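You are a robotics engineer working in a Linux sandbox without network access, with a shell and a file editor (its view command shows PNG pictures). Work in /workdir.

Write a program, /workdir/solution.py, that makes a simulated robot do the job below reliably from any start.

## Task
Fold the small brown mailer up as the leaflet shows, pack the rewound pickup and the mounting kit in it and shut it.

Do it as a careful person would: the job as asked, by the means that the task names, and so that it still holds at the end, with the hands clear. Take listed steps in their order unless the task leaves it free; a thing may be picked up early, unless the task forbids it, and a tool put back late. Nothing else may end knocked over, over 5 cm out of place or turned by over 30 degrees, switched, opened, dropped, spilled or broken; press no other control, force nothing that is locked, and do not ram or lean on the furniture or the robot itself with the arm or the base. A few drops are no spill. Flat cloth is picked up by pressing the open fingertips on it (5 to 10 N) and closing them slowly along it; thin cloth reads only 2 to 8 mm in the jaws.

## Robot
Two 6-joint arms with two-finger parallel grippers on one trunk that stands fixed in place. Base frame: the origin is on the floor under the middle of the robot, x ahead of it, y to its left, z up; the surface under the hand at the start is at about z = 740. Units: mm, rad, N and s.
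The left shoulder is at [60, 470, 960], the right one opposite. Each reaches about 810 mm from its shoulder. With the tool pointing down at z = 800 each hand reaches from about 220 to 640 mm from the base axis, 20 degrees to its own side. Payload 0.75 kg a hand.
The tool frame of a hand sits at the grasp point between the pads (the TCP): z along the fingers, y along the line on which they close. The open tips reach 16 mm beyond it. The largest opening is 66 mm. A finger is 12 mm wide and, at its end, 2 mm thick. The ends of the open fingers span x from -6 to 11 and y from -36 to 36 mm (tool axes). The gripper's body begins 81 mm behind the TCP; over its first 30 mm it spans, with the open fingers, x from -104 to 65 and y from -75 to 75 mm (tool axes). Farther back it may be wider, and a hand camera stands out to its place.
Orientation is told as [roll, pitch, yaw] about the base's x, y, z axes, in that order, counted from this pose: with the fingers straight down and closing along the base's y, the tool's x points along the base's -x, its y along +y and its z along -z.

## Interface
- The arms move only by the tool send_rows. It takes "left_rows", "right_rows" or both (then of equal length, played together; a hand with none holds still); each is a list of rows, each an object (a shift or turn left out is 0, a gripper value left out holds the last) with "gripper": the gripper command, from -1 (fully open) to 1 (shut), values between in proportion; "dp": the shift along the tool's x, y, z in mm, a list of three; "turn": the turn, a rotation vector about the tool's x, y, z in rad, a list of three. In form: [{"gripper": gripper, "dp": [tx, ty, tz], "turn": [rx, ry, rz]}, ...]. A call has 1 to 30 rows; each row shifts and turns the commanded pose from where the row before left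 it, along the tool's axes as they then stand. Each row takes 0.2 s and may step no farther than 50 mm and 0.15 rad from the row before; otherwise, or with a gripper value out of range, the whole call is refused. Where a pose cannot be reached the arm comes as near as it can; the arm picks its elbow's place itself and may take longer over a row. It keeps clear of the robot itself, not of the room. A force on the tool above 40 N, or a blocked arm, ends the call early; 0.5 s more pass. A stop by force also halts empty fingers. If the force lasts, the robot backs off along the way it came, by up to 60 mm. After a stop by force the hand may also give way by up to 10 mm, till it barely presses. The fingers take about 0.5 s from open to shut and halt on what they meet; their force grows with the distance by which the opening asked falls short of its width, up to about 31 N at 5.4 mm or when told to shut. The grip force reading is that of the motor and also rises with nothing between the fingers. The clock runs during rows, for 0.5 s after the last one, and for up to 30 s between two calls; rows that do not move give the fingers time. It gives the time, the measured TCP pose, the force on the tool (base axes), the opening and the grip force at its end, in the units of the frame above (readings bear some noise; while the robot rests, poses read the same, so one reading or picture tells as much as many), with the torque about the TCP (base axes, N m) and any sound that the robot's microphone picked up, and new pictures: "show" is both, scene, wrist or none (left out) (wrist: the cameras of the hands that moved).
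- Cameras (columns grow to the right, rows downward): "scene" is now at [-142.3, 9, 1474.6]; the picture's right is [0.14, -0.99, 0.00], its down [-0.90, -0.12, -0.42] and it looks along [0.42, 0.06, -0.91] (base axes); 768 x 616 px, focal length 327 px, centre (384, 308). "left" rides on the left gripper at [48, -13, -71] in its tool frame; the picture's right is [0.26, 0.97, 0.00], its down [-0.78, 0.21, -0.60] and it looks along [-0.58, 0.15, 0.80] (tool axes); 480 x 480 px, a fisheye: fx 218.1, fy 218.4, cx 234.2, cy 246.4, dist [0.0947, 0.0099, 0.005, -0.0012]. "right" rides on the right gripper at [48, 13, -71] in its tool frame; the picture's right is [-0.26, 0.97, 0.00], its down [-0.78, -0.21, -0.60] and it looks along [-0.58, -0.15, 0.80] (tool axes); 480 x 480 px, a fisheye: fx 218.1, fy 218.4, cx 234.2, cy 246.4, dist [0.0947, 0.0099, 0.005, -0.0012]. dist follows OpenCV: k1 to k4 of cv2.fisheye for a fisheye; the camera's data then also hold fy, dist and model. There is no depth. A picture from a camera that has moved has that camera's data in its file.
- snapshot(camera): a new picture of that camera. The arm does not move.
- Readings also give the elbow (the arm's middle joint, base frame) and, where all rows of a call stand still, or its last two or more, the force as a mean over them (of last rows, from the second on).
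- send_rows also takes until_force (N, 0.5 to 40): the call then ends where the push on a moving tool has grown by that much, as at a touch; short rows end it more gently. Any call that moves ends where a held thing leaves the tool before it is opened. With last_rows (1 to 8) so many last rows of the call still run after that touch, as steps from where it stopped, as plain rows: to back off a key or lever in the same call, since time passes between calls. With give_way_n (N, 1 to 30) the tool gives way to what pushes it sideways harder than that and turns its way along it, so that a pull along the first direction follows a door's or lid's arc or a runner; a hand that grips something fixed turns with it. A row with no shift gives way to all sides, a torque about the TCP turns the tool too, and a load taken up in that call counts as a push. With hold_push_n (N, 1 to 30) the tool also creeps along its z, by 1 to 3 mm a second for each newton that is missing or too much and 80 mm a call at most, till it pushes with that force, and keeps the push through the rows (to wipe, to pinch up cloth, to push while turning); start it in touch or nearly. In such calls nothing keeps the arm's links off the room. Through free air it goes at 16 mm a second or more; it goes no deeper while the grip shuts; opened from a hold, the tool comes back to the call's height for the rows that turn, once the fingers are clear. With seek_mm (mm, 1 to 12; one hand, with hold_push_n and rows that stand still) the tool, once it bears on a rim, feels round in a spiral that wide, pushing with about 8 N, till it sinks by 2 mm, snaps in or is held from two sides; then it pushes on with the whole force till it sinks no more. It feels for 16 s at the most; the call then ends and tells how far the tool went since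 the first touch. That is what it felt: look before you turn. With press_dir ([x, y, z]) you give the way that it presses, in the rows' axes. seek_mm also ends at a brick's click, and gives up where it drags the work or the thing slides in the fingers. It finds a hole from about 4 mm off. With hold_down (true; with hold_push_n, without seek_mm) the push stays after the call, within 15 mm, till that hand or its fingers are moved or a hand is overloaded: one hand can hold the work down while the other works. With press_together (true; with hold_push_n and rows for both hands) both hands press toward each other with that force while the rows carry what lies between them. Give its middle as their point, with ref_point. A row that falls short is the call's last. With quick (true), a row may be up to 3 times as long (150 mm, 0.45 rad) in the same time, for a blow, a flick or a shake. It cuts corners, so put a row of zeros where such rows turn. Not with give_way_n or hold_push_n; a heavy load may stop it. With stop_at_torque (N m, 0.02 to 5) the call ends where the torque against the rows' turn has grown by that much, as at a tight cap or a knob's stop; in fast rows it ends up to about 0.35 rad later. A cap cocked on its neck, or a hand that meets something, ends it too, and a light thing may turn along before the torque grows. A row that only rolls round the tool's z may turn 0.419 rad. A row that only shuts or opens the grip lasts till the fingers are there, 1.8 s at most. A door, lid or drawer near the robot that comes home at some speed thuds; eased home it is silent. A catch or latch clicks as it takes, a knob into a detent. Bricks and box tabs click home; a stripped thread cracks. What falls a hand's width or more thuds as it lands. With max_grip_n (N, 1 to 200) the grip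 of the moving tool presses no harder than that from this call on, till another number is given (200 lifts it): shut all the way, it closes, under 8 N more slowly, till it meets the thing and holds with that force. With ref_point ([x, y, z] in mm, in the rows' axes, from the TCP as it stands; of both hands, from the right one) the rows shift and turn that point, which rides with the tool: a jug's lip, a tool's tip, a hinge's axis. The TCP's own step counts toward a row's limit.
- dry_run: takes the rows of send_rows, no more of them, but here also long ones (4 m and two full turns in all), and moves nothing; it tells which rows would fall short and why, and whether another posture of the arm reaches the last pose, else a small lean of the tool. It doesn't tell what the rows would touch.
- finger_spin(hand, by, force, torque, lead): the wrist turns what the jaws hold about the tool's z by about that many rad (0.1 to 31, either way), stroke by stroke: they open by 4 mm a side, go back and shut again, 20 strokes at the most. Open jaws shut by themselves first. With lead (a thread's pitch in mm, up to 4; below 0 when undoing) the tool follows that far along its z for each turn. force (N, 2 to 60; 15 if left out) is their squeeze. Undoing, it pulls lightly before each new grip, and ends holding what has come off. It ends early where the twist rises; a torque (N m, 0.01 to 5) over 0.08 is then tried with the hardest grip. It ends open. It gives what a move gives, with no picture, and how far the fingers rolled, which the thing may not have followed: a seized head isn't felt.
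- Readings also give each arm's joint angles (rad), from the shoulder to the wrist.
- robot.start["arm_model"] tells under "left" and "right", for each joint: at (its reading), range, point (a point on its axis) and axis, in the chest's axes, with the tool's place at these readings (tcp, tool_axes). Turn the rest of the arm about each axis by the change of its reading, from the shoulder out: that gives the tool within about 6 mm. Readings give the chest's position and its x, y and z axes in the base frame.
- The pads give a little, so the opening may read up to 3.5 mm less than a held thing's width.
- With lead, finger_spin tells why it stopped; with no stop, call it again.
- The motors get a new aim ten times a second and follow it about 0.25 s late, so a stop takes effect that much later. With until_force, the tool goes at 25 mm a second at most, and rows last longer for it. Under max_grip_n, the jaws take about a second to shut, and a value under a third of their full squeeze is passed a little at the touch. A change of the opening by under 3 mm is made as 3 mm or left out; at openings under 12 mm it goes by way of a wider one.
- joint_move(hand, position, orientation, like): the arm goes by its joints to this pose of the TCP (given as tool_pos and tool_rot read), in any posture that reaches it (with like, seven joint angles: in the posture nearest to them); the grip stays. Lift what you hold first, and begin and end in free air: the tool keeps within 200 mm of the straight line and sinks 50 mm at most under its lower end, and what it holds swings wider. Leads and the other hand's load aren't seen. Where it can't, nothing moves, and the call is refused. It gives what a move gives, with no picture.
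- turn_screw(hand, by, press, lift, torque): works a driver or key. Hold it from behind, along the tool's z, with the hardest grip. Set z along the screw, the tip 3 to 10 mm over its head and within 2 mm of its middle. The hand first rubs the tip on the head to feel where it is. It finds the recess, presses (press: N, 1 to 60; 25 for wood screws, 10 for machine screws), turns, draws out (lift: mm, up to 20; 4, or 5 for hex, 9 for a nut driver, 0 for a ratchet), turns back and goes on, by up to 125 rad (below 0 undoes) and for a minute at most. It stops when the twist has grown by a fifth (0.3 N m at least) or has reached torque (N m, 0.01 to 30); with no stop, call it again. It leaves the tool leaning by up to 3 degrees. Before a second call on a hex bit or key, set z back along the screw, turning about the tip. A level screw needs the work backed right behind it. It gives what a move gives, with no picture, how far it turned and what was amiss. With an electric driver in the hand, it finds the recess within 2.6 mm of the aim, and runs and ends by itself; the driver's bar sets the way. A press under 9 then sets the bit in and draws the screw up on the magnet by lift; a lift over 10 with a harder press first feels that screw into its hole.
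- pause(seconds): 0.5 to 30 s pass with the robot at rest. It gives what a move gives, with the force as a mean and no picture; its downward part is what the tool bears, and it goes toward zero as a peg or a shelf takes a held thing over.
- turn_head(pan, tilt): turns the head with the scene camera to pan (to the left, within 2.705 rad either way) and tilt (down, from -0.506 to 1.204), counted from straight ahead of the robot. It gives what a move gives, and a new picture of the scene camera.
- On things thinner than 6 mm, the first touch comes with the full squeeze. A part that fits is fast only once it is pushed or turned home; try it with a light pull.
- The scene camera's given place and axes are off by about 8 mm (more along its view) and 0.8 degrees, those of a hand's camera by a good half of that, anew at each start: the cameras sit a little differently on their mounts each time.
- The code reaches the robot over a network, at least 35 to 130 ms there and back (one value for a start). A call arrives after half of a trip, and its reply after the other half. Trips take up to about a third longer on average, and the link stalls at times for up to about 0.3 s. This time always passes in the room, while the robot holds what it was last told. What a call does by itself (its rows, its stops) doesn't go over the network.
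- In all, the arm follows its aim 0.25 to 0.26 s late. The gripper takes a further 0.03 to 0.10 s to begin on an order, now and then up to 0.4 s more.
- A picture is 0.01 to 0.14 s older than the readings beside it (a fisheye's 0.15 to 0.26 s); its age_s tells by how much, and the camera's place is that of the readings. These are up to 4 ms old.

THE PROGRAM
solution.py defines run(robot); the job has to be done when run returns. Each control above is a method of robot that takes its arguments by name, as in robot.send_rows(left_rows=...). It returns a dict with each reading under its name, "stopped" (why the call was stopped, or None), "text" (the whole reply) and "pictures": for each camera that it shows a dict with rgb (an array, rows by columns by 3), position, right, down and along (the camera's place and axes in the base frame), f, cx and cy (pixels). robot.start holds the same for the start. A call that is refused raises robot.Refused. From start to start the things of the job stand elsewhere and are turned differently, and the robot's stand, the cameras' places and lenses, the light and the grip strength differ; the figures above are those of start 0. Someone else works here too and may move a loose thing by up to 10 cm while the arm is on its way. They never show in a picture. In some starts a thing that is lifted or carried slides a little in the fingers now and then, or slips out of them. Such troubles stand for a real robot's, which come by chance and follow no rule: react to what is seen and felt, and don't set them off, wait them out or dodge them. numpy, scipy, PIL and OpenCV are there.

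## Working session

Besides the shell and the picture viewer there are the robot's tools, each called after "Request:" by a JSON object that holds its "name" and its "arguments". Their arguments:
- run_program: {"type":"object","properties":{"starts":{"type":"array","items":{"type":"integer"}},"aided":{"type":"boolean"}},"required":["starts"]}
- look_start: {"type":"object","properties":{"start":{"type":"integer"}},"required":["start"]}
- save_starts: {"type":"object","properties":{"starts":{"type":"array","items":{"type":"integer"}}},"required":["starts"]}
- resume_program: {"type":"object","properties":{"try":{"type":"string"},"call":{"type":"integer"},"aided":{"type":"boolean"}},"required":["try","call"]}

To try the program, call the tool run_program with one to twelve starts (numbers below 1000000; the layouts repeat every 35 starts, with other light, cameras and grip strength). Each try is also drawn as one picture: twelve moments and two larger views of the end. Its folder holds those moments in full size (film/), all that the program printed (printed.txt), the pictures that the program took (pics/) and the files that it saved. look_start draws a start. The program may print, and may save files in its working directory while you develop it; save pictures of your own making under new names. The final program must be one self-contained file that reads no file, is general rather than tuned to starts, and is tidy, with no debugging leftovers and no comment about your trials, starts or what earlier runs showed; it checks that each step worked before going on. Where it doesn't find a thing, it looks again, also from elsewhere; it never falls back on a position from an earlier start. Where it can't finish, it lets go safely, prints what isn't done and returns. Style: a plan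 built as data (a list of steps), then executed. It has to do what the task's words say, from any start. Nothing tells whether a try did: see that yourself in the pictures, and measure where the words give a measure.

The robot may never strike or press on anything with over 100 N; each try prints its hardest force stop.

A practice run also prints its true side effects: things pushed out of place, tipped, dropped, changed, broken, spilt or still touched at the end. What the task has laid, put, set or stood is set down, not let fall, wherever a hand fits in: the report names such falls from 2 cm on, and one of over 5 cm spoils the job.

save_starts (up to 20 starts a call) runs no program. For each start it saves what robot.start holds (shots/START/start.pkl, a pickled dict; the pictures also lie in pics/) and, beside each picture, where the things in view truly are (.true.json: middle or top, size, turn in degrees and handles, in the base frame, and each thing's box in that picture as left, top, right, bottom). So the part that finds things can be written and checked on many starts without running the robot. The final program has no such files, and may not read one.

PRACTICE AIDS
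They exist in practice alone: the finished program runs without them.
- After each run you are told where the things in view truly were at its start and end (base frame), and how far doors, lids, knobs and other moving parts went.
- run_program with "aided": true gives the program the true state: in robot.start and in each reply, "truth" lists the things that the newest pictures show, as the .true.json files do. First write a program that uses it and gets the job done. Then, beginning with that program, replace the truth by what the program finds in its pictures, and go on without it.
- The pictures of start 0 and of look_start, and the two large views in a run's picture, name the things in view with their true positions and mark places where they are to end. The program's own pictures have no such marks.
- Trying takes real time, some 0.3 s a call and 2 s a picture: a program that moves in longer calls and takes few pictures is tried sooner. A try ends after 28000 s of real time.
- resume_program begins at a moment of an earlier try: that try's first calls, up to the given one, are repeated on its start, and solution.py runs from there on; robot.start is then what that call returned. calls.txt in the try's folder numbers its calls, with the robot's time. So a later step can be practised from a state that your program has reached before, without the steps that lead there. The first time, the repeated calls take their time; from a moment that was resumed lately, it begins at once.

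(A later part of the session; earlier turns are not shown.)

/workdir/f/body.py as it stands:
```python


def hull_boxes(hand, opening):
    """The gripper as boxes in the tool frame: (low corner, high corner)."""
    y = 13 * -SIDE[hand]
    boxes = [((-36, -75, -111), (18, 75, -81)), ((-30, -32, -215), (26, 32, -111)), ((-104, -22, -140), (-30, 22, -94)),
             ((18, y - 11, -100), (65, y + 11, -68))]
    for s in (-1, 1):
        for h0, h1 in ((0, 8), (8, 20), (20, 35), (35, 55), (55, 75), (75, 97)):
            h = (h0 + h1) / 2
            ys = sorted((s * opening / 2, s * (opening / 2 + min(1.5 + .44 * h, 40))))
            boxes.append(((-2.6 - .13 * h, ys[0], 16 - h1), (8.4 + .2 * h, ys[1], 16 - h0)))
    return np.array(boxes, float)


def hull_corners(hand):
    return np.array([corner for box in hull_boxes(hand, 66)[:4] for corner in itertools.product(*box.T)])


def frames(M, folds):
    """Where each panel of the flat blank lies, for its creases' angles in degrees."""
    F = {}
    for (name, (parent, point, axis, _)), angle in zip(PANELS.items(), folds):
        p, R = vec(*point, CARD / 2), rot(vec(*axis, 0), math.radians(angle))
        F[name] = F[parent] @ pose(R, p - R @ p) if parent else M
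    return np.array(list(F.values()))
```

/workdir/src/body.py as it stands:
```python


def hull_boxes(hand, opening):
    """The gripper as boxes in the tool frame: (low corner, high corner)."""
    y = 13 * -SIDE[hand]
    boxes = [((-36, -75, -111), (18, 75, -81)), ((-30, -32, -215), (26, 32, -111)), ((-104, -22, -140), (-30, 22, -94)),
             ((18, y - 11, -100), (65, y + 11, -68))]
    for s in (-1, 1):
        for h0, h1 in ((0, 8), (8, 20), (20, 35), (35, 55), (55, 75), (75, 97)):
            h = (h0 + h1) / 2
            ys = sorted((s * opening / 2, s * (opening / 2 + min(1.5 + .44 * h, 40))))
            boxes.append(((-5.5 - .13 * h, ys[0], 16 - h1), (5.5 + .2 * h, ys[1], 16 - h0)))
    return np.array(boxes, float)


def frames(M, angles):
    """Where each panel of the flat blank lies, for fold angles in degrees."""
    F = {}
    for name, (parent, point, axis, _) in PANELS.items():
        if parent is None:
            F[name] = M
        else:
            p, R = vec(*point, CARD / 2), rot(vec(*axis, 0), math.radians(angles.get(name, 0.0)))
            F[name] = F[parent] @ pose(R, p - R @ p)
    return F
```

```bash
cd /workdir && cat f/track.py
```

```text
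NAMES = list(PANELS)
MAP_CORNER = vec(-220.0, -130.0)


def survey_blank():
    """A map of the panels (1 mm), and for points along their outlines: panel, place, outward normal, crease."""
    labels, rows = np.full((420, 440), 255, np.uint8), []
    for k, (_, _, _, outline) in enumerate(PANELS.values()):
        cv2.fillPoly(labels, [np.int32(np.round((np.array(outline) - MAP_CORNER) * 16))], k, shift=4)
    for k, (_, _, _, outline) in enumerate(PANELS.values()):
        corners = np.c_[outline, np.full(len(outline), CARD / 2)]
        for a, b in zip(corners, np.roll(corners, -1, 0)):
            normal, count = np.cross(unit(b - a), EZ), max(1, round(np.linalg.norm(b - a) / 6))
            for t in (np.arange(count) + 0.5) / count:
                p = a + (b - a) * t
                column, row = np.int32(np.round((p + normal * 1.5)[:2] - MAP_CORNER))
                rows.append((k, p, normal, labels[row, column] not in (k, 255)))
    return (labels, *map(np.array, zip(*rows)))


LABELS, RIM_PANEL, RIM_POINT, RIM_NORMAL, RIM_CREASE = survey_blank()


def lineage(name):
    return [name] + lineage(PANELS[name][0]) if name else []


CARRIES = np.array([[hinge in lineage(name) for hinge in NAMES] for name in NAMES], float)


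def panel_depths(F, eye, points):
    """Where the ray from the eye through each point meets each panel: 1 is at the point, inf is nowhere."""
    back = np.linalg.inv(F)
    start = back[:, :3, :3] @ eye + back[:, :3, 3]
    way = (points - eye) @ back[:, :3, :3].transpose(0, 2, 1)
    t = (CARD / 2 - start[:, 2:]) / (way[..., 2] + 1e-9)
    cell = np.clip(start[:, None, :2] + t[..., None] * way[..., :2] - MAP_CORNER + 0.5, 0, 419).astype(int)
    return np.where((LABELS[cell[..., 1], cell[..., 0]] == np.arange(len(F))[:, None]) & (t > 0), t, np.inf)


def behind_boxes(boxes, eye, points):
    with np.errstate(divide="ignore", invalid="ignore"):
        t = (boxes[:, :, None] - eye) / (points - eye)
    enter, leave = t.min(1).max(-1), t.max(1).min(-1)
    return ((enter < leave) & (enter > 0) & (enter < 1)).any(0)


class Shot(View):
    """A picture as brightness, redness and brownness, with the grippers that may stand in it."""

    def __init__(self, name, pic, arms):
        View.__init__(self, pic)
        log = np.log(cv2.GaussianBlur(self.rgb.astype(np.float32), (0, 0), 0.7) + 10)
        self.name = name
        self.tones = np.dstack([log[..., 1], log[..., 0] - log[..., 1], log[..., 0] - log[..., 2]])
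        self.grippers = [(arm, arm.q.copy(), hull_boxes(arm.hand, arm.opening) + [[-2], [2]]) for arm in arms.values()]
        self.q = arms[name].q.copy() if name in arms else None

    def sample(self, uv):
        uv = uv.astype(np.float32)
        return cv2.remap(self.tones, uv[..., 0], uv[..., 1], cv2.INTER_LINEAR)

    def hidden(self, C, points):
        hidden = np.zeros(len(points), bool)
        for arm, q, boxes in self.grippers:
            back = arm.mount @ inv(C) if arm.hand == self.name else inv(arm.true_pose(q))
            hidden |= behind_boxes(boxes, apply(back, C[:3, 3]), apply(back, points))
        return hidden


class Rim:
    """The panels' edges that a shot should show, and how much like an edge the picture is across each."""

    def __init__(self, shot, C, F, reach):
        eye, R = C[:3, 3], F[RIM_PANEL, :3, :3]
        point = np.einsum("nij,nj->ni", R, RIM_POINT) + F[RIM_PANEL, :3, 3]
        out, face = np.einsum("nij,nj->ni", R, RIM_NORMAL), R[..., 2]
        distance = np.linalg.norm(eye - point, axis=1)
        facing = np.sum((eye - point) * face, axis=1) / distance
        inner, outer = (panel_depths(F, eye, point + out * d) for d in (-3, 3))
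        own = np.arange(len(F))[:, None] == RIM_PANEL
        inner[own] = outer[own] = np.inf
        beyond = (outer.min(0) - 1) * distance
        level = np.abs(np.sum(F[outer.argmin(0), :3, 2] * face, axis=1)) > 0.9
        uv = shot.project(point, C)
        seen = (inner.min(0) > 1) & ~(level & (beyond < 8)) & shot.within(uv) & ((point - eye) @ C[:3, 2] > 15)
        seen[seen] = ~shot.hidden(C, point[seen])
        point = (point + face * np.sign(facing)[:, None] * CARD / 2 * ~RIM_CREASE[:, None])[seen]
        self.index, self.point, self.uv = np.flatnonzero(seen), point, shot.project(point, C)
        slope = np.stack([shot.project(point + e, C) - self.uv for e in np.eye(3)], axis=-1)
        along = np.einsum("nij,nj->ni", slope, np.cross(face, out)[seen])
        self.weight = np.minimum(np.linalg.norm(along, axis=1) * 3, 1) * np.where(RIM_CREASE[seen], 0.3, 1)
        along /= np.linalg.norm(along, axis=1, keepdims=True) + 1e-9
        across = along[:, ::-1] * (1, -1)
        across *= np.sign(np.einsum("ni,nij,nj->n", across, slope, out[seen]))[:, None]
        self.across, self.slope = across, np.einsum("ni,nij->nj", across, slope)
        self.steps = np.arange(-round(reach * 2), round(reach * 2) + 1) / 2
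        self.strength = np.zeros((len(point), len(self.steps)))
        if len(point):
            steps = np.arange(-round(reach * 2) - 6, round(reach * 2) + 7) / 2
            line = self.uv[:, None] + steps[:, None] * across[:, None]
            tones = np.mean([shot.sample(line + along[:, None] * k) for k in (-1.5, 0, 1.5)], axis=0)
            change, inside, outside = tones[:, 8:-4] - tones[:, 4:-8], tones[:, :-12], tones[:, 12:]
            redder = np.clip(change[..., 1], -0.02, 0.2) * np.isinf(beyond[seen])[:, None]
            machine = (outside[..., 2] < 0.4) & (outside[..., 0] < inside[..., 0])
            self.strength = (np.abs(change[..., 0]) / 0.1 + redder / 0.04) * ((inside[..., 2] > 0.45) & ~machine)

    def nearest_edges(self, spread):
        """For each point the likeliest edge: how many pixels outward it lies, and its strength."""
        peak = self.strength >= cv2.dilate(self.strength, np.ones((1, 5)))
        merit = np.log(np.clip(self.strength * peak, 0.01, 6)) - (self.steps / spread[:, None]) ** 2 / 2
        best, rows = np.clip(merit.argmax(1), 1, len(self.steps) - 2), np.arange(len(spread))
        a, b, c = (self.strength[rows, best + k] for k in (-1, 0, 1))
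        return self.steps[best] + np.clip((c - a) / (2 * b - a - c + 1e-6), -1, 1) / 4, b

    def merit(self):
        """Above zero where most of the edges are there."""
        closeness = 1 - 0.5 * (self.steps / self.steps[-1]) ** 2
        return self.weight @ ((np.minimum(self.strength / 2.5, 1) * closeness).max(1, initial=0) - 0.45)


def lattice(centre, spans, steps):
    axes = [c + step * np.arange(-round(span / step), round(span / step) + 1) for c, span, step in zip(centre, spans, steps)]
    return np.stack(np.meshgrid(*axes), axis=-1).reshape(-1, len(axes))


def placed(places, points):
    """The points for each place (x, y, yaw) on the table."""
    c, s = np.cos(places[:, 2:]), np.sin(places[:, 2:])
    x, y, z = points.T
    return np.stack([places[:, :1] + c * x - s * y, places[:, 1:2] + s * x + c * y, TABLE + z + 0 * c], axis=-1)


def card_cue(inside, outside):
    return np.tanh((outside[..., 1] - inside[..., 1]) / 0.1) * (inside[..., 2] > 0.6)


def search(shot, C, points, normals, cue, centre, reach, turn, coarse, side=0.0):
    """The place (x, y, yaw) where an outline stands out best in a shot, and how well (1 at the best).

    Toward the camera the outline lies lower by side, for the thing's side shows there."""
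    radius = np.linalg.norm(points[:, :2], axis=1).max()
    spans = (reach, reach, turn)

    def contrast(places, band):
        inside, outside = (placed(places, points + normals * d) for d in (-band, band))
        low = EZ * side * (np.sum((outside - inside) * (C[:3, 3] - inside), axis=-1, keepdims=True) > 0)
        return cue(shot.sample(shot.project(inside - low, C)), shot.sample(shot.project(outside - low, C))).mean(1)

    for step in (coarse, coarse / 3, coarse / 9):
        places = lattice(centre, spans, (step, step, step * 1.5 / radius))
        scores = np.concatenate([contrast(part, max(step * 0.7, 3.0))
                                 for part in np.array_split(places, len(places) // 4000 + 1)])
        centre, spans = places[scores.argmax()], (step * 1.3, step * 1.3, step * 2 / radius)
    return centre, scores.max()


PLACE, FOLDS = slice(0, 3), slice(3, 20)
MOUNT = {"scene": slice(20, 26), "left": slice(26, 32), "right": slice(32, 38)}
SHAKE = {"scene": slice(38, 44), "left": slice(44, 50), "right": slice(50, 56)}
JOINTS = {"left": slice(56, 65), "right": slice(65, 74)}


class Tracker:
    """One estimate of the mailer's place and folds and of the cameras' and arms' errors, kept up from edges."""

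    def __init__(self, arms):
        self.arms = arms
        self.x, spread = np.zeros(74), np.ones(74)
        for name in MOUNT:
            spread[MOUNT[name]] = [8, 8, 12, .012, .012, .012] if name == "scene" else [3, 3, 6, .008, .008, .008]
        for hand in JOINTS:
            spread[JOINTS[hand]] = [.01, .008, .008, .04, .04, .04, 6, 5, 3]
        self.P = np.diag(spread ** 2)
        self.support = np.zeros((2, len(NAMES)))

    @property
    def box(self):
        return on_table(*self.x[PLACE])

    def fold(self, name):
        return self.x[FOLDS][NAMES.index(name)]

    def frames(self, x):
        return frames(on_table(*x[PLACE]), x[FOLDS])

    def camera(self, shot, x=None):
        x = self.x if x is None else x
        C, error = shot.T, x[MOUNT[shot.name]] + x[SHAKE[shot.name]]
        if shot.name in JOINTS:
            offset, shift = np.split(x[JOINTS[shot.name]], [6])
            C = moved(fk(shot.name, shot.q + offset), shift) @ self.arms[shot.name].mount
        return C @ pose(rot(error[3:]), error[:3])

    def state(self):
        return self.x.copy(), self.P.copy()

    def restore(self, state):
        self.x, self.P = state[0].copy(), state[1].copy()
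        for hand, arm in self.arms.items():
            arm.correct(*np.split(state[0][JOINTS[hand]].copy(), [6]))

    def reset(self, part, value, spread):
        self.x[part] = value
        self.P[part] = self.P[:, part] = 0
        self.P[part, part] = np.diag(np.square(spread))

    def expect(self, name, angle, spread):
        k = FOLDS.start + NAMES.index(name)
        self.reset(slice(k, k + 1), angle, [spread])

    def loosen(self, shift):
        self.P[PLACE, PLACE] += np.diag([shift, shift, shift / 200]) ** 2
        self.P[FOLDS, FOLDS] += np.diag(np.where(np.abs(self.x[FOLDS]) > 6, 2.0, 0.3) ** 2)

    def merit(self, shots, x, reach=2.5):
        F = self.frames(x)
        return sum(Rim(s, self.camera(s, x), F, reach * (1 if s.name == "scene" else 2)).merit() for s in shots)

    def slopes(self, shot, rim, x):
        """How many pixels outward each edge point moves for each unknown."""
        F, C = self.frames(x), self.camera(shot, x)
        wrench = np.c_[rim.slope, np.cross(rim.point, rim.slope)]
        J = np.zeros((len(wrench), len(x)))
        J[:, PLACE] = wrench @ np.array([[*EX, 0, 0, 0], [*EY, 0, 0, 0], [x[1], -x[0], 0, *EZ]]).T
        for k, (_, point, axis, _) in enumerate(PANELS.values()):
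            w = F[k, :3, :3] @ np.radians([*axis, 0])
            twist = np.r_[np.cross(apply(F[k], (*point, CARD / 2)), w), w]
            J[:, FOLDS.start + k] = wrench @ twist * CARRIES[RIM_PANEL[rim.index], k] * (k > 0)
        for j in np.r_[MOUNT[shot.name], SHAKE[shot.name], JOINTS.get(shot.name, slice(0, 0))]:
            D = self.camera(shot, x + 1e-5 * (np.arange(len(x)) == j)) @ inv(C)
            J[:, j] = wrench @ np.r_[D[:3, 3], rotvec(D[:3, :3])] / -1e-5
        return J

    def refine(self, shots, x):
        """Draws the model onto the edges from the guess x; gives the state, its covariance and its merit."""
        prior, doubt = np.linalg.inv(self.P), np.sqrt(np.diag(self.P))
        doubt[FOLDS] = np.minimum(doubt[FOLDS], 4) / doubt[FOLDS]
        doubt[:FOLDS.start] = doubt[FOLDS.stop:] = 1
        P = self.P * np.outer(doubt, doubt)
        for share in (1, .6, .35, .2, .1, 0, 0):
            rows = []
            for shot in shots:
                rim = Rim(shot, self.camera(shot, x), self.frames(x), 4 + share * (6 if shot.name == "scene" else 30))
                J, scale = self.slopes(shot, rim, x), np.linalg.norm(rim.slope, axis=1)
                fine = 0.5 + 0.6 * scale
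                spread = fine * 1.5 + share * np.sqrt(np.sum(J @ P * J, axis=1))
                offset, strength = rim.nearest_edges(spread)
                rows.append((J, offset, rim.weight * (strength > 1) / (1 + (2 * scale) ** 2), spread, fine))
            J, offset, weight, spread, fine = (np.concatenate(column) for column in zip(*rows))
            step = np.zeros(len(x))
            for k in range(1, 6):
                trust = weight / (1 + ((offset - J @ step) / np.maximum(1.5 * spread / k, 1.5 * fine)) ** 2) ** 2
                H = prior + J.T @ (J * trust[:, None])
                step = np.linalg.solve(H, J.T @ (trust * offset) + prior @ (self.x - x))
            x = x + step
        return x, np.linalg.inv(H), self.merit(shots, x, 1.5) - (x - self.x) @ prior @ (x - self.x) / 2

    def scan(self, shots, x):
        """Tries each doubtful crease over its whole range."""
        x, spread = x.copy(), np.sqrt(np.diag(self.P))
        for k in np.flatnonzero(spread[FOLDS] > 5) + FOLDS.start:
            merits = {}
            for d in np.arange(-2.2 * spread[k], 2.2 * spread[k], 3.0):
                x[k] = max(self.x[k] + d, -2)
                merits[x[k]] = self.merit(shots, x) - (d / spread[k]) ** 2 / 2
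            x[k] = max(merits, key=merits.get)
        return x

    def update(self, shots, tries=1):
        """Takes in new shots; gives the share of the expected edges that were found."""
        for name, part in SHAKE.items():
            self.reset(part, 0, [.4] * 3 + [.0004] * 3 if name == "scene" else [1.0] * 3 + [.004] * 3)
        first = self.refine(shots, self.scan(shots, self.x))
        guesses = np.random.default_rng(0).multivariate_normal(self.x, self.P, tries - 1)
        guesses[:, FOLDS] = first[0][FOLDS]
        again = [self.scan(shots, first[0])] if np.diag(self.P)[FOLDS].max() > 25 else []
        self.restore(max([first] + [self.refine(shots, x) for x in [*again, *guesses]], key=lambda fit: fit[2]))
        self.support[:] = 0
        for shot in shots:
            rim = Rim(shot, self.camera(shot), self.frames(self.x), 1.5 if shot.name == "scene" else 3)
            for row, counts in enumerate((rim.strength.max(1, initial=0) > 1.2, 1)):
                self.support[row] += np.bincount(RIM_PANEL[rim.index], rim.weight * counts, len(NAMES))
        return self.support[0].sum() / (self.support[1].sum() + 10)

    def hunt(self, shot, centre, reach, turn):
        """Looks for the mailer, folded as last seen, far and wide in a scene shot."""
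        F, C = frames(np.eye(4), self.x[FOLDS]), self.camera(shot)
        R = F[RIM_PANEL, :3, :3]
        points = np.einsum("nij,nj->ni", R, RIM_POINT) + F[RIM_PANEL, :3, 3]
        normals, eye = np.einsum("nij,nj->ni", R, RIM_NORMAL), apply(inv(on_table(*centre)), C[:3, 3])
        outline = np.flatnonzero(np.isinf(panel_depths(F, eye, points + normals * 5).min(0)))
        outline = outline[::len(outline) // 70 + 1]
        place, _ = search(shot, C, points[outline], normals[outline], card_cue, centre, reach, turn, 10.0)
        self.reset(PLACE, place, [15, 15, .05])
```

```bash
cd /workdir && cat f/job.py f/plan.py f/dev.py
```

```text
def rounded(length, width, height, radius):
    """Points around the top of a block with rounded corners, and their outward normals."""
    turn = np.linspace(0, 2 * math.pi, 64, endpoint=False) + 0.05
    half = vec(length, width) / 2
    ray = np.c_[np.cos(turn), np.sin(turn)]
    ray *= half / np.abs(ray).max(1, keepdims=True)
    core = np.clip(ray, radius - half, half - radius)
    normal = (ray - core) / np.linalg.norm(ray - core, axis=1, keepdims=True)
    return np.c_[core + normal * radius, np.full(64, height)], np.c_[normal, np.zeros(64)]


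def blue_cue(inside, outside):
    return np.tanh((outside[..., 1] - inside[..., 1]) / 0.5) * (inside[..., 2] < 0.25) * (outside[..., 2] > 0.3)


def cream_cue(inside, outside):
    paler = outside[..., 1] - inside[..., 1] + 0.7 * np.minimum(inside[..., 0] - outside[..., 0], 0.5)
    return np.tanh(paler / 0.4) * (inside[..., 1] > -0.08) * (inside[..., 0] > 4.3) * (outside[..., 1] > -0.1)


Thing = namedtuple("Thing", "length width height corner side cue enough")
THINGS = {
    "board": Thing(120, 160, 8, 2, 4, card_cue, 0.45),
    "kit": Thing(56, 40, 16, 2, 8, blue_cue, 0.2),
    "pickup": Thing(70, 18, 17, 8, 0, cream_cue, 0.5),
}


class Job(Rig):
    """The robot with what it knows of the table."""

    def __init__(self, robot):
        Rig.__init__(self, robot)
        self.tracker = Tracker(self.arms)
        self.holds = {}
        self.places = {}
        self.done = set()
        self.attempt = 0
        self.board_home = None
        self.clutter = np.zeros((0, 2))

    @property
    def box(self):
        return self.tracker.box

    def fold(self, name):
        return self.tracker.fold(name)

    def expect(self, name, angle, spread):
        self.tracker.expect(name, angle, spread)

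    def shoot(self, *cameras):
        self.wait(0.6)
        return [Shot(name, self.robot.snapshot(camera=name)["pictures"][name], self.arms) for name in cameras]

    def look(self, *hands, shift=3.0):
        """Brings the mailer's place and folds up to date; gives how far it had moved."""
        tracker, before, shots = self.tracker, self.box, self.shoot("scene", *hands)
        tracker.loosen(shift)
        guess = tracker.state()
        share = tracker.update(shots, tries=1 + int(shift // 4))
        if share < 0.6:
            near = tracker.state()
            tracker.restore(guess)
            tracker.hunt(shots[0], guess[0][PLACE], 130, 0.7)
            wide = tracker.update(shots, tries=4)
            if wide < share + 0.05:
                tracker.restore(near)
            share = max(share, wide)
        if share < 0.4:
            tracker.restore(guess)
            raise Setback("the mailer doesn't look as it should")
        distance, turn = gap(before, self.box)
        return distance + turn * 100

    def spot(self, shot, name, centre, reach, turn=math.pi / 2, floor=0.0):
        """The best place for a thing in a shot, and how well it fits there."""
        thing = THINGS[name]
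        points, normals = rounded(thing.length, thing.width, floor + thing.height, thing.corner)
        C = self.tracker.camera(shot)
        coarse = min(thing.width / 4, 8.0) * (1 if reach > 40 else 0.6)
        return search(shot, C, points, normals, thing.cue, centre, reach, turn, coarse, thing.side)

    def note_clutter(self, shot):
        """Keeps the places on the far part of the table where something other than wood or card shows."""
        cells = lattice((620, -100), (140, 400), (5, 5))
        points = np.c_[cells, np.full(len(cells), TABLE)]
        tones = shot.sample(shot.project(points[None], self.tracker.camera(shot)))[0]
        wood = np.median(tones[cells[:, 0] < 520], axis=0)
        white = (tones[:, 2] < 0.55 * wood[2]) & (tones[:, 0] > wood[0] + 0.15)
        off_board = np.linalg.norm(cells - self.places["board"][:2], axis=1) > 115
        self.clutter = cells[(white | (tones[:, 1] > wood[1] + 0.25)) & off_board]

    def room_ahead(self, y, half_width):
        ahead = np.sort(self.clutter[np.abs(self.clutter[:, 1] - y) < half_width, 0])
        return ahead[10] - 3 if len(ahead) > 10 else 760.0


PLAN = [
    ("find the mailer and the board", survey),
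    ("measure the left arm", calibrate, "left"),
    ("measure the right arm", calibrate, "right"),
    ("slide the board aside", set_board_aside),
    ("bring the blank between the hands", centre_blank),
    ("measure the right arm over the blank", calibrate, "right"),
    ("measure the left arm over the blank", calibrate, "left"),
    ("bend up the back wall's ear", lift_ear, "back"),
    ("raise the back wall", raise_wall, "back"),
    ("bend up the front wall's ear", lift_ear, "front"),
    ("raise the front wall", raise_wall, "front"),
    ("fold in the left front ear", fold_ear, "left", "front"),
    ("fold in the left back ear", fold_ear, "left", "back"),
    ("square the back wall", square_wall, "back"),
    ("square the front wall", square_wall, "front"),
    ("bend up the left side", lift_side, "left"),
    ("roll and lock the left side", roll_side, "left"),
    ("fold in the right front ear", fold_ear, "right", "front"),
    ("fold in the right back ear", fold_ear, "right", "back"),
    ("bend up the right side", lift_side, "right"),
    ("roll and lock the right side", roll_side, "right"),
    ("fold in the right wing", fold_wing, "right", 385),
    ("pack the mounting kit", pack, "kit", -21, 8),
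    ("pack the pickup", pack, "pickup", 27, 12),
    ("fold in the left wing", fold_wing, "left", 365),
    ("bend the tuck flap", fold_tuck, 365),
    ("shut the lid", shut_lid),
    ("make room for the board", clear_boards_place),
    ("slide the board back", put_board_back),
    ("take the hands away", stand_clear),
]


def stand_down(job):
    """Frees both hands, the working one first, and takes them up from the table."""
    for hand in sorted(SIDE, key=lambda hand: hand in job.holds):
        arm = job.arms[hand]
        try:
            if hand in job.holds:
                let_go(job, hand)
            elif apply(arm.now(), TIP)[2] < TABLE + 100 or arm.opening < 5:
                job.relax(hand)
                job.play({}, {hand: jaws(min(max(arm.opening + 8, 18), 66))}, rest=1, max_grip_n=200)
                job.follow(hand, [drawn_back(moved(arm.goal, EZ * 15), 75)], step=15)
            job.sync(hand)
        except (Setback, job.robot.Refused):
            continue


def carry_out(job, skill, details):
    """Tries a step up to three times; gives what went wrong, or None."""
    for job.attempt in range(3):
        try:
            return skill(job, *details)
        except (Setback, job.robot.Refused) as setback:
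            trouble = str(setback)
            stand_down(job)
    return trouble


def run(robot):
    job = Job(robot)
    for number, (_, skill, *details) in enumerate(PLAN):
        trouble = carry_out(job, skill, details)
        if trouble:
            print("Gave up: %s. Not done: %s." % (trouble, "; ".join(step[0] for step in PLAN[number:])))
            return
    print("The mailer is folded, packed and shut.")


import pickle, base64, sys, traceback


def short(n):
    return ''.join(w[0] for w in n.split()) if ' ' in n else n


def tname(n):
    return n.replace('small brown mailer', '').replace(' wall', '').replace(' lid', ' ' if 'wing' in n else ' lid').replace(' flap', '').strip().replace('  ', ' ')


def true_box(truth):
    t = truth['']
    piv = {'front': (0, -51.5), 'back': (0, 51.5), 'left outer': (-83.2, 0), 'right outer': (83.2, 0)}
    A, B = [(0, 0)], [t['centre'][:2]]
    yaws = [math.radians(t['yaw'])]
    for n, p in piv.items():
        u = truth.get(n)
        if u and u['call'] == t['call']:
            A.append(p), B.append(u['pivot'][:2])
            yaws.append(yaws[0] + wrap(math.atan2(u['axis'][1], u['axis'][0]) - math.atan2(PANELS[n][2][1], PANELS[n][2][0]) - yaws[0]))
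    R = rot(EZ, (yaws[0] + np.mean(yaws[1:] or yaws)) / 2)
    return pose(R, [*(np.array(B) - np.array(A) @ R[:2, :2].T).mean(0), 740])


I_ = lambda v: ' '.join('%.0f' % x for x in v)
RIGFUN = ('play', 'trace', 'follow', 'travel', 'relax', 'settle', 'wait', 'take', 'sync', 'shoot', 'look', 'where', 'inspect', 'spot', 'update')


class DevJob(Job):
    def __init__(self, robot):
        Job.__init__(self, robot)
        self.log, self.out = [], open('out.txt', 'w')
        self.truth, self.calls, self.step, self.gauge, self.shown, self.moving = {}, 0, 0, np.eye(4), {}, ()
        self.see(robot.start)
        if STATE and robot.start.get('time', 1) > 0:
            d, arms, tr = pickle.loads(base64.b64decode(STATE))
            self.__dict__.update(d)
            for h in SIDE:
                self.arms[h].__dict__.update(arms[h])
            self.tracker.x, self.tracker.P = tr
        inner = self.tracker.update

        def update(shots, tries=1):
            prior = self.tracker.state()
            share = inner(shots, tries)
            self.log.append(dict(kind='update', n=self.calls, prior=prior, post=self.tracker.state(), shots=[s.n for s in shots], tries=tries, share=share, step=self.step,
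                                 truth=dict(self.truth), gauge=self.gauge))
            if '' in self.truth:
                if self.step in (0, 1, 2, 5, 6) and share > .55 and gap(self.box, true_box(self.truth))[0] < 30:
                    self.gauge = self.box @ inv(true_box(self.truth))
                D = inv(self.gauge @ true_box(self.truth)) @ self.box
                sd = np.sqrt(np.diag(self.tracker.P))[FOLDS]
                bad = ['%s %.0f/%.0f~%.0f' % (short(n), self.fold(n), t['now'], sd[NAMES.index(n)]) for n, t in self.truth.items()
                       if n in NAMES and 'now' in t and t['call'] > self.calls - 4 and abs(self.fold(n) - t['now']) > 3.5]
                self.say('L %3d %s %s share %.2f off %.1f %.1f %.1f°' % (self.calls, self.where(), ''.join(s.name[0] for s in shots), share, *D[:2, 3], math.degrees(rotvec(D[:3, :3])[2])), *bad)
            else:
                self.say('L %3d %s share %.2f' % (self.calls, self.where(), share), I_(self.tracker.x[:3] * (1, 1, 57.3)), *['%s=%.0f' % (short(n), self.fold(n)) for n in NAMES if abs(self.fold(n)) > 5])
            return share
        self.tracker.update = update

    def where(self):
        f = sys._getframe(1)
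        while f.f_code.co_name in RIGFUN:
            f = f.f_back
        return '%s:%d' % (f.f_code.co_name, f.f_lineno - f.f_code.co_firstlineno)

    def state(self):
        d = {k: v for k, v in self.__dict__.items() if k not in ('robot', 'arms', 'tracker', 'log', 'out', 'reply')}
        return pickle.dumps((d, {h: a.__dict__ for h, a in self.arms.items()}, self.tracker.state()))

    def say(self, *a):
        print(*a, file=self.out, flush=True)

    def see(self, r):
        for t in r.get('truth') or []:
            self.truth[tname(t['name'])] = dict(t, call=self.calls)

    def play(self, commands, grips=None, **k):
        self.moving = list(dict.fromkeys([*commands, *(grips or {})]))
        Job.play(self, commands, grips, **k)

    def take(self, reply):
        Job.take(self, reply)
        self.calls += 1
        self.see(reply)
        d = {k: v for k, v in reply.items() if k not in ('pictures', 'truth')}
        d.update(kind='move', n=self.calls, step=self.step, where=self.where(), cmd={h: a.command.copy() for h, a in self.arms.items()}, box=self.box, truth=dict(self.truth), gauge=self.gauge,
                 goal={h: a.goal.copy() for h, a in self.arms.items()}, now={h: a.now() for h, a in self.arms.items()})
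        self.log.append(d)
        extra = [l[:150] for l in reply['text'].split('\n') if not l.startswith(('left', 'right', 'chest', 'head', 'truth', 'time', 'stop'))]
        if reply['stopped'] or extra:
            self.say('!!', self.calls, self.where(), (reply['stopped'] or '')[:120], extra)
        M = self.gauge @ true_box(self.truth) if '' in self.truth else self.box
        ang = {n: t['now'] for n, t in self.truth.items() if abs(t.get('now', 0) - self.shown.get(n, 0)) > 2.5}
        for h in self.moving[-1:] or ([None] if ang else []):
            self.shown.update(ang)
            s = '  %3d %s' % (self.calls, self.where())
            if h:
                a = self.arms[h]
                s += ' %s at %s err %s F %s op %.0f' % (h[0], I_(apply(inv(M) @ a.now(), TIP)), I_(M[:3, :3].T @ (apply(a.now(), TIP) - apply(a.goal, TIP))), I_(M[:3, :3].T @ a.force), a.opening)
            self.say(s, '|', *['%s=%.0f' % (short(k), v) for k, v in sorted(ang.items())], '|', I_(M[:2, 3]), '%.0f' % math.degrees(math.atan2(M[1, 0], M[0, 0])), self.truth.get('', {}).get('tilt') or '')
        self.moving = ()

    def shoot(self, *cameras):
        self.wait(0.6)
        shots = []
        for name in cameras:
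            r = self.robot.snapshot(camera=name)
            self.calls += 1
            self.see(r)
            shots.append(Shot(name, r['pictures'][name], self.arms))
            shots[-1].n = self.calls
            self.log.append(dict(kind='shot', n=self.calls, step=self.step, where=self.where(), name=name, pic=r['pictures'][name], arms={h: dict(a.__dict__) for h, a in self.arms.items()},
                                 x=self.tracker.x.copy(), truth=dict(self.truth), gauge=self.gauge))
        return shots

    def spot(self, shot, name, centre, reach, turn=math.pi / 2, floor=0.0):
        place, fit = Job.spot(self, shot, name, centre, reach, turn, floor)
        t = self.truth.get({'kit': 'mounting kit', 'pickup': 'rewound pickup', 'board': 'order board'}[name])
        self.log.append(dict(kind='spot', n=shot.n, name=name, args=(centre, reach, turn, floor), place=place, fit=fit, step=self.step))
        self.say('S %3d %s %s %s fit %.2f at %s' % (self.calls, self.where(), name, shot.name, fit, I_(place * (1, 1, 57.3))),
                 *(['off', I_(place[:2] - apply(self.gauge, t['centre'])[:2]), '%.0f' % math.degrees(wrap(2 * (place[2] - math.radians(t['yaw']))) / 2), 'age', self.calls - t['call']] if t else []))
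        return place, fit


def run(robot):
    job = DevJob(robot)
    try:
        while job.step < min(len(PLAN), STOP):
            what, skill, *details = PLAN[job.step]
            job.say('--', job.step, what, 'from call', job.calls, 't', job.reply.get('time'))
            for job.attempt in range(ATTEMPTS):
                try:
                    skill(job, *details)
                    break
                except (Setback, robot.Refused) as e:
                    job.say('XX', job.calls, str(e)[:200])
                    job.shoot('scene', 'left', 'right')
                    stand_down(job)
            else:
                job.say('XX GAVE UP')
                return
            job.step += 1
            job.log.append(dict(kind='state', call=job.calls, state=job.state(), step=job.step))
        job.say('-- END', job.calls, 't', job.reply.get('time'), *['%s %s %s' % (n[-3:], I_(apply(inv(true_box(job.truth)), job.truth[n]['centre'])), job.truth[n]['tilt']) for n in ('mounting kit', 'rewound pickup') if n in job.truth])
    except Exception:
        job.say('XX CRASH', traceback.format_exc())
    finally:
        pickle.dump(job.log, open('log.pkl', 'wb'))
```

```bash
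cd /workdir && sed -n 1,350p f/skills.py
```

```text
OUT, BACK, UP = EX, EY, EZ
OTHER = {"left": "right", "right": "left"}
SQUARE = -math.pi / 2
STATION_Y = 18.0
BOARD_ASIDE_Y = -345.0
SET_TIME = 10.0


def cos(degrees):
    return math.cos(math.radians(degrees))


def sin(degrees):
    return math.sin(math.radians(degrees))


def lean(out=0.0, back=0.0):
    """The fingers' direction when the hand leans outward and toward the lid by these angles."""
    a = math.hypot(out, back) + 1e-9
    return -vec(out / a * sin(a), back / a * sin(a), cos(a))


def own(job, hand, v):
    """A direction told in the mailer's frame, with X toward the hand's own side."""
    return job.box[:3, :3] @ (np.asarray(v, float) * vec(-SIDE[hand], 1, 1))


def put(job, hand, point, z, x, finger=None, opening=0.0):
    """The tool's pose with its tip, or that of the finger on one side, at a point told as for own()."""
    R = aim(own(job, hand, z), own(job, hand, x))
    tip = TIP if finger is None else TIP + EY * np.sign(R[:, 1] @ own(job, hand, finger)) * opening / 2
    return at(R, job.box[:3, 3] + own(job, hand, point), tip)


def drawn_back(T, distance):
    return moved(T, -T[:3, 2] * distance)


def parking(hand):
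    return at(aim(-EZ, -EY * SIDE[hand]), (330, 480 * SIDE[hand], 930))


def park(job, hand):
    let_go(job, hand)
    if gap(job.arms[hand].goal, parking(hand))[0] > 45:
        job.travel(hand, parking(hand), grip=-1)


def ready(job, hand, x):
    """Brings a hand beside the mailer, rolled for what comes next, where its camera sees that side."""
    let_go(job, hand)
    T = put(job, hand, (190, -10, 120), lean(20), x)
    if max(np.divide(gap(job.arms[hand].goal, T), (15, 0.1))) > 1:
        job.travel(hand, T)


def inspect(job, hand, x, shift=3.0):
    ready(job, hand, x)
    job.look(hand, shift=shift)


def overview(job, hand, x, y):
    """Brings a hand to where its camera sees a place on the table from above."""
    R = aim(vec(0, -0.3 * SIDE[hand], -1), EY * SIDE[hand])
    job.travel(hand, at(R, (np.clip(x, 330, 440), np.clip(y * SIDE[hand] + 120, 100, 480) * SIDE[hand], 900)), grip=-1)


def find(job, name, centre, reach, floor=0.0):
    """Looks for a thing with the scene camera, and then with the right hand's."""
    for camera in ("scene", "right"):
        if camera == "right":
            overview(job, camera, *centre[:2])
        place, fit = job.spot(job.shoot(camera)[0], name, centre, reach, floor=floor)
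        if fit > THINGS[name].enough:
            job.places[name] = place
            return place
    raise Setback("the %s wasn't found" % name)


def survey(job):
    for hand in SIDE:
        job.sync(hand, parking(hand))
    cameras = ["left", "scene"] if job.attempt else ["scene"]
    if job.attempt:
        overview(job, "left", 380, 100 * job.attempt)
    shots, fresh = job.shoot(*cameras), job.tracker.state()
    job.tracker.hunt(shots[0], (380, 150, SQUARE), 260, 1.2)
    if job.tracker.update(shots, tries=6) < 0.5:
        job.tracker.restore(fresh)
        raise Setback("the flat mailer wasn't found")
    find(job, "board", (400, -170, 0), 230)
    job.note_clutter(shots[-1])


def viewpoint(job, hand, R, shot):
    """The place from which a hand, turned this way, sees most of the blank from near by."""
    arm, rim = job.arms[hand], apply(job.box, RIM_POINT[~RIM_CREASE][::5])
    far_limit = job.room_ahead(100, 300) - 55

    def worth(T):
        corners = apply(T, hull_corners(hand))
        if corners[:, 0].max() > far_limit or corners[:, 2].min() < TABLE + 60 or not arm.can_take(T, 55):
            return 0.0
        points = apply(inv(T @ arm.mount), rim)
        uv = shot.pixels(points)
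        return np.sum((shot.within(uv) & (uv[:, 1] < 225)) / np.maximum(np.linalg.norm(points, axis=1), 200))

    poses = [at(R, (x, y * SIDE[hand], z)) for x, y, z in lattice((380, 140, 850), (90, 200, 25), (30, 40, 25))]
    best = max(poses, key=worth)
    return best if worth(best) > 0.04 else None


def calibrate(job, hand):
    """Learns where the arm truly is from its camera's views of the flat blank."""
    views = [(15, 0, OUT), (30, -20, OUT), (45, 5, -BACK), (5, 15, -BACK), (45, 0, -OUT), (40, -10, BACK), (5, -20, BACK)]
    park(job, OTHER[hand])
    job.look()
    mirror, lens = rot(EZ, SQUARE) @ np.diag([-SIDE[hand], 1, 1]), View(job.robot.start["pictures"][hand])
    tracker, before, good = job.tracker, job.tracker.state(), 0
    for out, back, x in views[job.attempt:] + views[:job.attempt]:
        T = viewpoint(job, hand, aim(mirror @ lean(out, back), mirror @ x), lens)
        if T is None:
            continue
        job.travel(hand, T, grip=-1)
        guess, shots = tracker.state(), job.shoot(hand)
        if tracker.update(shots, tries=10 if good < 2 else 2) > 0.55:
            good += 1
        else:
            tracker.restore(guess)
            job.look()
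    if good < 4:
        tracker.restore(before)
        raise Setback("the %s camera's views don't fit the mailer" % hand)


def slide(job, hand, A, B, top):
    """Presses the open fingertips on something flat and draws it from A to B, poses at the table's level."""
    job.follow(hand, [moved(A, EZ * (top + 10))], step=15)
    job.follow(hand, [moved(A, EZ * (top - 3))], step=5)
    beyond = unit(B[:3, 3] - A[:3, 3]) * 6
    job.follow(hand, [moved(B, EZ * (top - 2) + beyond)], step=10, push=-EZ * 8)
    job.follow(hand, [moved(B, EZ * (top + 70))], step=25)


def free_spot(job, R):
    """The point near the board's middle where the open fingertips have most room between the goods."""
    board = on_table(*job.places["board"])

    def room(point):
        tips, rooms = point + np.outer((-34, 34), R[:, 1]), [18.0]
        for name in ("kit", "pickup"):
            if name in job.places:
                local = np.abs(apply(inv(on_table(*job.places[name])), tips))[:, :2]
                size = vec(THINGS[name].length + 10, THINGS[name].width) / 2
                rooms.append(np.linalg.norm(np.maximum(local - size, 0), axis=1).min())
        return min(rooms) - 0.1 * np.linalg.norm(point - board[:3, 3])

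    return max((apply(board, (0, y, 0)) for y in range(-60, 61, 3)), key=room)


def shift_board(job, goal, within):
    arm = job.arms["right"]
    for _ in range(4):
        park(job, "right")
        place = find(job, "board", job.places["board"], 130)
        turn = 0.0 if len(goal) < 3 else wrap(2 * (goal[2] - place[2])) / 2
        if math.dist(place[:2], goal[:2]) < within and abs(turn) < 0.2:
            return
        for name in {"kit", "pickup"} - job.done:
            find(job, name, place, 170, floor=THINGS["board"].height)
        carry = on_table(*goal[:2], place[2] + turn) @ inv(on_table(*place))
        axes = [aim(vec(-0.1, 0.2, -1), on_table(*place)[:3, 1] * s) for s in (1, -1)]
        choices = [at(R, free_spot(job, R)) for R in axes]
        choices = [A for A in choices if arm.can_take(A, 15) and arm.can_take(carry @ A, 15)]
        need(choices, "the board is out of reach")
        A = min(choices, key=lambda A: abs(arm.joints(A)[5]))
        job.travel("right", moved(A, EZ * 55), grip=-1)
        job.board_home = place if job.board_home is None else job.board_home
        slide(job, "right", A, carry @ A, THINGS["board"].height)
        job.places["board"] = vec(*goal[:2], place[2] + turn)
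    raise Setback("the board didn't go where it should")


def set_board_aside(job):
    shift_board(job, (min(400.0, job.room_ahead(BOARD_ASIDE_Y, 100) - 110), BOARD_ASIDE_Y), 20)


def station_x(job, flat):
    """How far out to work: as far as the front wall needs, but with the flat lid short of what stands there."""
    room = job.room_ahead(STATION_Y, 120)
    wanted = np.clip(room - 315, 385, 398)
    return np.clip(room - 278, 305, wanted) if flat else wanted


def station(job, flat=False):
    """Drags the unfinished mailer to where both hands can work on it."""
    goal = on_table(station_x(job, flat), STATION_Y, SQUARE)
    pin = (103, 80) if flat else (140, 0)

    def press(hand, M, height):
        R = aim(vec(0, -0.55 * SIDE[hand], -1), -EY * SIDE[hand])
        return at(R, apply(M, (-SIDE[hand] * pin[0], pin[1], height)))

    for tries in range(6):
        distance, turn = gap(job.box, goal)
        if distance < 8 + 2 * tries and turn < 0.04 + 0.01 * tries:
            return
        for hand in SIDE:
            let_go(job, hand)
        if all(job.arms[hand].can_take(press(hand, job.box, 2)) for hand in SIDE):
            for hand in SIDE:
                if gap(job.arms[OTHER[hand]].goal, press(hand, job.box, 30))[0] < 190:
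                    park(job, OTHER[hand])
                job.travel(hand, press(hand, job.box, 30), grip=1)
            if job.look(*SIDE) > 12:
                continue
            job.trace({hand: line(job.arms[hand].goal, press(hand, job.box, 2), 6) for hand in SIDE})
            path = line(job.box, moved(goal, unit(goal[:3, 3] - job.box[:3, 3]) * 7), 8, 0.04)
            job.trace({hand: [press(hand, M, 3) for M in path] for hand in SIDE}, -EZ * 6)
            job.trace({hand: line(job.arms[hand].goal, press(hand, goal, 50), 20) for hand in SIDE})
            job.tracker.reset(PLACE, (*goal[:2, 3], SQUARE), (3, 3, 0.03))
            job.look(*SIDE, shift=9)
        else:
            hand = "left" if job.box[1, 3] > 0 else "right"
            park(job, OTHER[hand])
            A = at(aim(vec(0, -0.3 * SIDE[hand], -1), -EY * SIDE[hand]), apply(job.box, (0, 45 * flat, 0)))
            shift = goal[:3, 3] + EY * 50 * SIDE[hand] - job.box[:3, 3]
            job.travel(hand, moved(A, EZ * 90), grip=-1)
            slide(job, hand, A, moved(A, shift), CARD)
            job.tracker.x[:2] += shift[:2] * 0.9
            job.look(hand, shift=20)
    raise Setback("the mailer didn't go where it should")


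def centre_blank(job):
    job.look()
    station(job, flat=True)


PRESS_SPOTS = {
    "base, back": (69, 15, 47, 60),
    "base, front": (69, -27, 47, 46),
    "base, middle": (69, 0, 49, 30),
    "flap": (134, 0, 44, 60),
}


def hold_down(job, spot, hand="right"):
    """Presses the mailer on the table with two fingertips set apart."""
    if job.holds.get(hand) == spot:
        return
    X, Y, out, opening = PRESS_SPOTS[spot]
    if hand in job.holds:
        let_go(job, hand, 15)
    else:
        ready(job, hand, OUT)
    low = 5.5 * sin(out)
    P = lambda height: put(job, hand, (X, Y, height + low), lean(out), OUT)
    job.travel(hand, drawn_back(P(10), 25), grip=jaws(opening))
    need(job.look(OTHER[hand]) < 15, "the mailer has moved")
    job.follow(hand, [P(10), P(2)], step=6)
    job.holds[hand] = spot
    job.relax(hand, -EZ * 20)
    need(apply(job.arms[hand].now(), TIP)[2] < TABLE + 9 + low, "the hand didn't come down on the card")


def hold_front(job, hand, x):
    """Pinches the front wall, sets the box square at x, and holds it down there."""
    if job.holds.get(hand) == "front wall":
        return
    P = lambda: put(job, hand, (38, -53, 48), lean(45), -OUT)
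    inspect(job, hand, -OUT)
    job.travel(hand, moved(P(), EZ * 40), grip=jaws(24))
    need(job.look(hand) < 12, "the mailer has moved")
    job.follow(hand, [P()], step=8)
    job.holds[hand] = "front wall"
    job.play({}, {hand: 1}, rest=3)
    distance, turn = gap(job.box, on_table(x, STATION_Y, SQUARE))
    if distance > 14 or turn > 0.07:
        job.tracker.reset(PLACE, (x, STATION_Y, SQUARE), (6, 6, 0.03))
        job.follow(hand, [P()], step=8)
    job.relax(hand, -EZ * 10)


def backstop_path(job, hand):
    P = lambda off: put(job, hand, (24, 58 + off, 38), lean(52, 29), OUT)
    return [moved(P(0), own(job, hand, (170, -20, 70))), moved(P(20), own(job, hand, (70, 0, 20))), P(15), P(-1)]


def let_go(job, hand, far=70.0):
    hold, arm = job.holds.pop(hand, None), job.arms[hand]
    if hold == "front wall":
        job.relax(hand)
        job.play({}, {hand: jaws(13)}, rest=1)
        job.follow(hand, [drawn_back(moved(arm.goal, EZ * up), back) for up, back in ((15, 15), (20, 100))], step=15)
    elif hold == "back wall":
        job.follow(hand, backstop_path(job, hand)[-2::-1], step=15)
    elif hold:
        job.follow(hand, [drawn_back(moved(arm.goal, EZ * 10), back) for back in (0, far)], step=20)


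def scoop(job, hand, panel, edge, radius, x, top=75.0):
    """The outer finger presses on a flat flap's cut edge and takes it up along its arc by friction."""
    arm, grip, press = job.arms[hand], 42, 11 + job.attempt
    P = lambda p, opening=grip: put(job, hand, vec(*edge, 0) + p, lean(4), x, OUT, opening)
    outward = lambda t: OUT * cos(t) + UP * sin(t)
    arc = lambda t, less: outward(t) * (radius - less) - OUT * radius
    job.travel(hand, P(UP * 25 + OUT * 5, 66), grip=-1)
    job.look(hand)
    job.follow(hand, [P(UP * height + OUT * 5, 66) for height in (10, -2)], step=4)
    job.relax(hand, -EZ * 4)
    job.play({}, {hand: jaws(grip)}, rest=1)
    job.follow(hand, [P(arc(0, press) - UP * 2)], step=6)
    job.expect(panel, 15, 12)
    lifted = angle = 0.0
    while angle < top:
        lifted += min(3 + lifted / 6, 10)
        angle = math.degrees(lifted / radius)
        job.follow(hand, [P(arc(angle, np.interp(angle, [20, 70], [press, press / 2])))], step=4)
        if angle < 30 and (arm.now()[:3, 3] - arm.goal[:3, 3]) @ own(job, hand, outward(angle)) < 2.5:
            break
    job.follow(hand, [P(arc(angle, -12)), P(arc(angle, -12) + UP * 15)], step=8)
    job.expect(panel, max(0.45 * (angle - 11), 0), 14)
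    inspect(job, hand, x)


def lift_ear(job, wall):
    """Bends up the left ear of a wall, so that the jaws get round it."""
    ear, s = "left %s ear" % wall, 1 if wall == "back" else -1
    if job.attempt:
        job.look()
    station(job, flat=wall == "back")
    for _ in range(5):
        if job.fold(ear) > 20 or job.fold(wall) > 15:
            return
        ready(job, "left", -BACK)
        hold_down(job, "base, " + wall)
        scoop(job, "left", ear, (126, 76 * s), 46, -BACK)
    raise Setback("the ear didn't come up")


def raise_wall(job, wall):
    """Takes a wall by its ear and folds it far over, so that it stands when it springs back."""
    hand, ear, s = "left", "left %s ear" % wall, 1 if wall == "back" else -1

    def P(angle, deep=11):
        along, out = vec(0, s * cos(angle), sin(angle)), -lean(47)
        across = unit(out - along * (along @ out))
```

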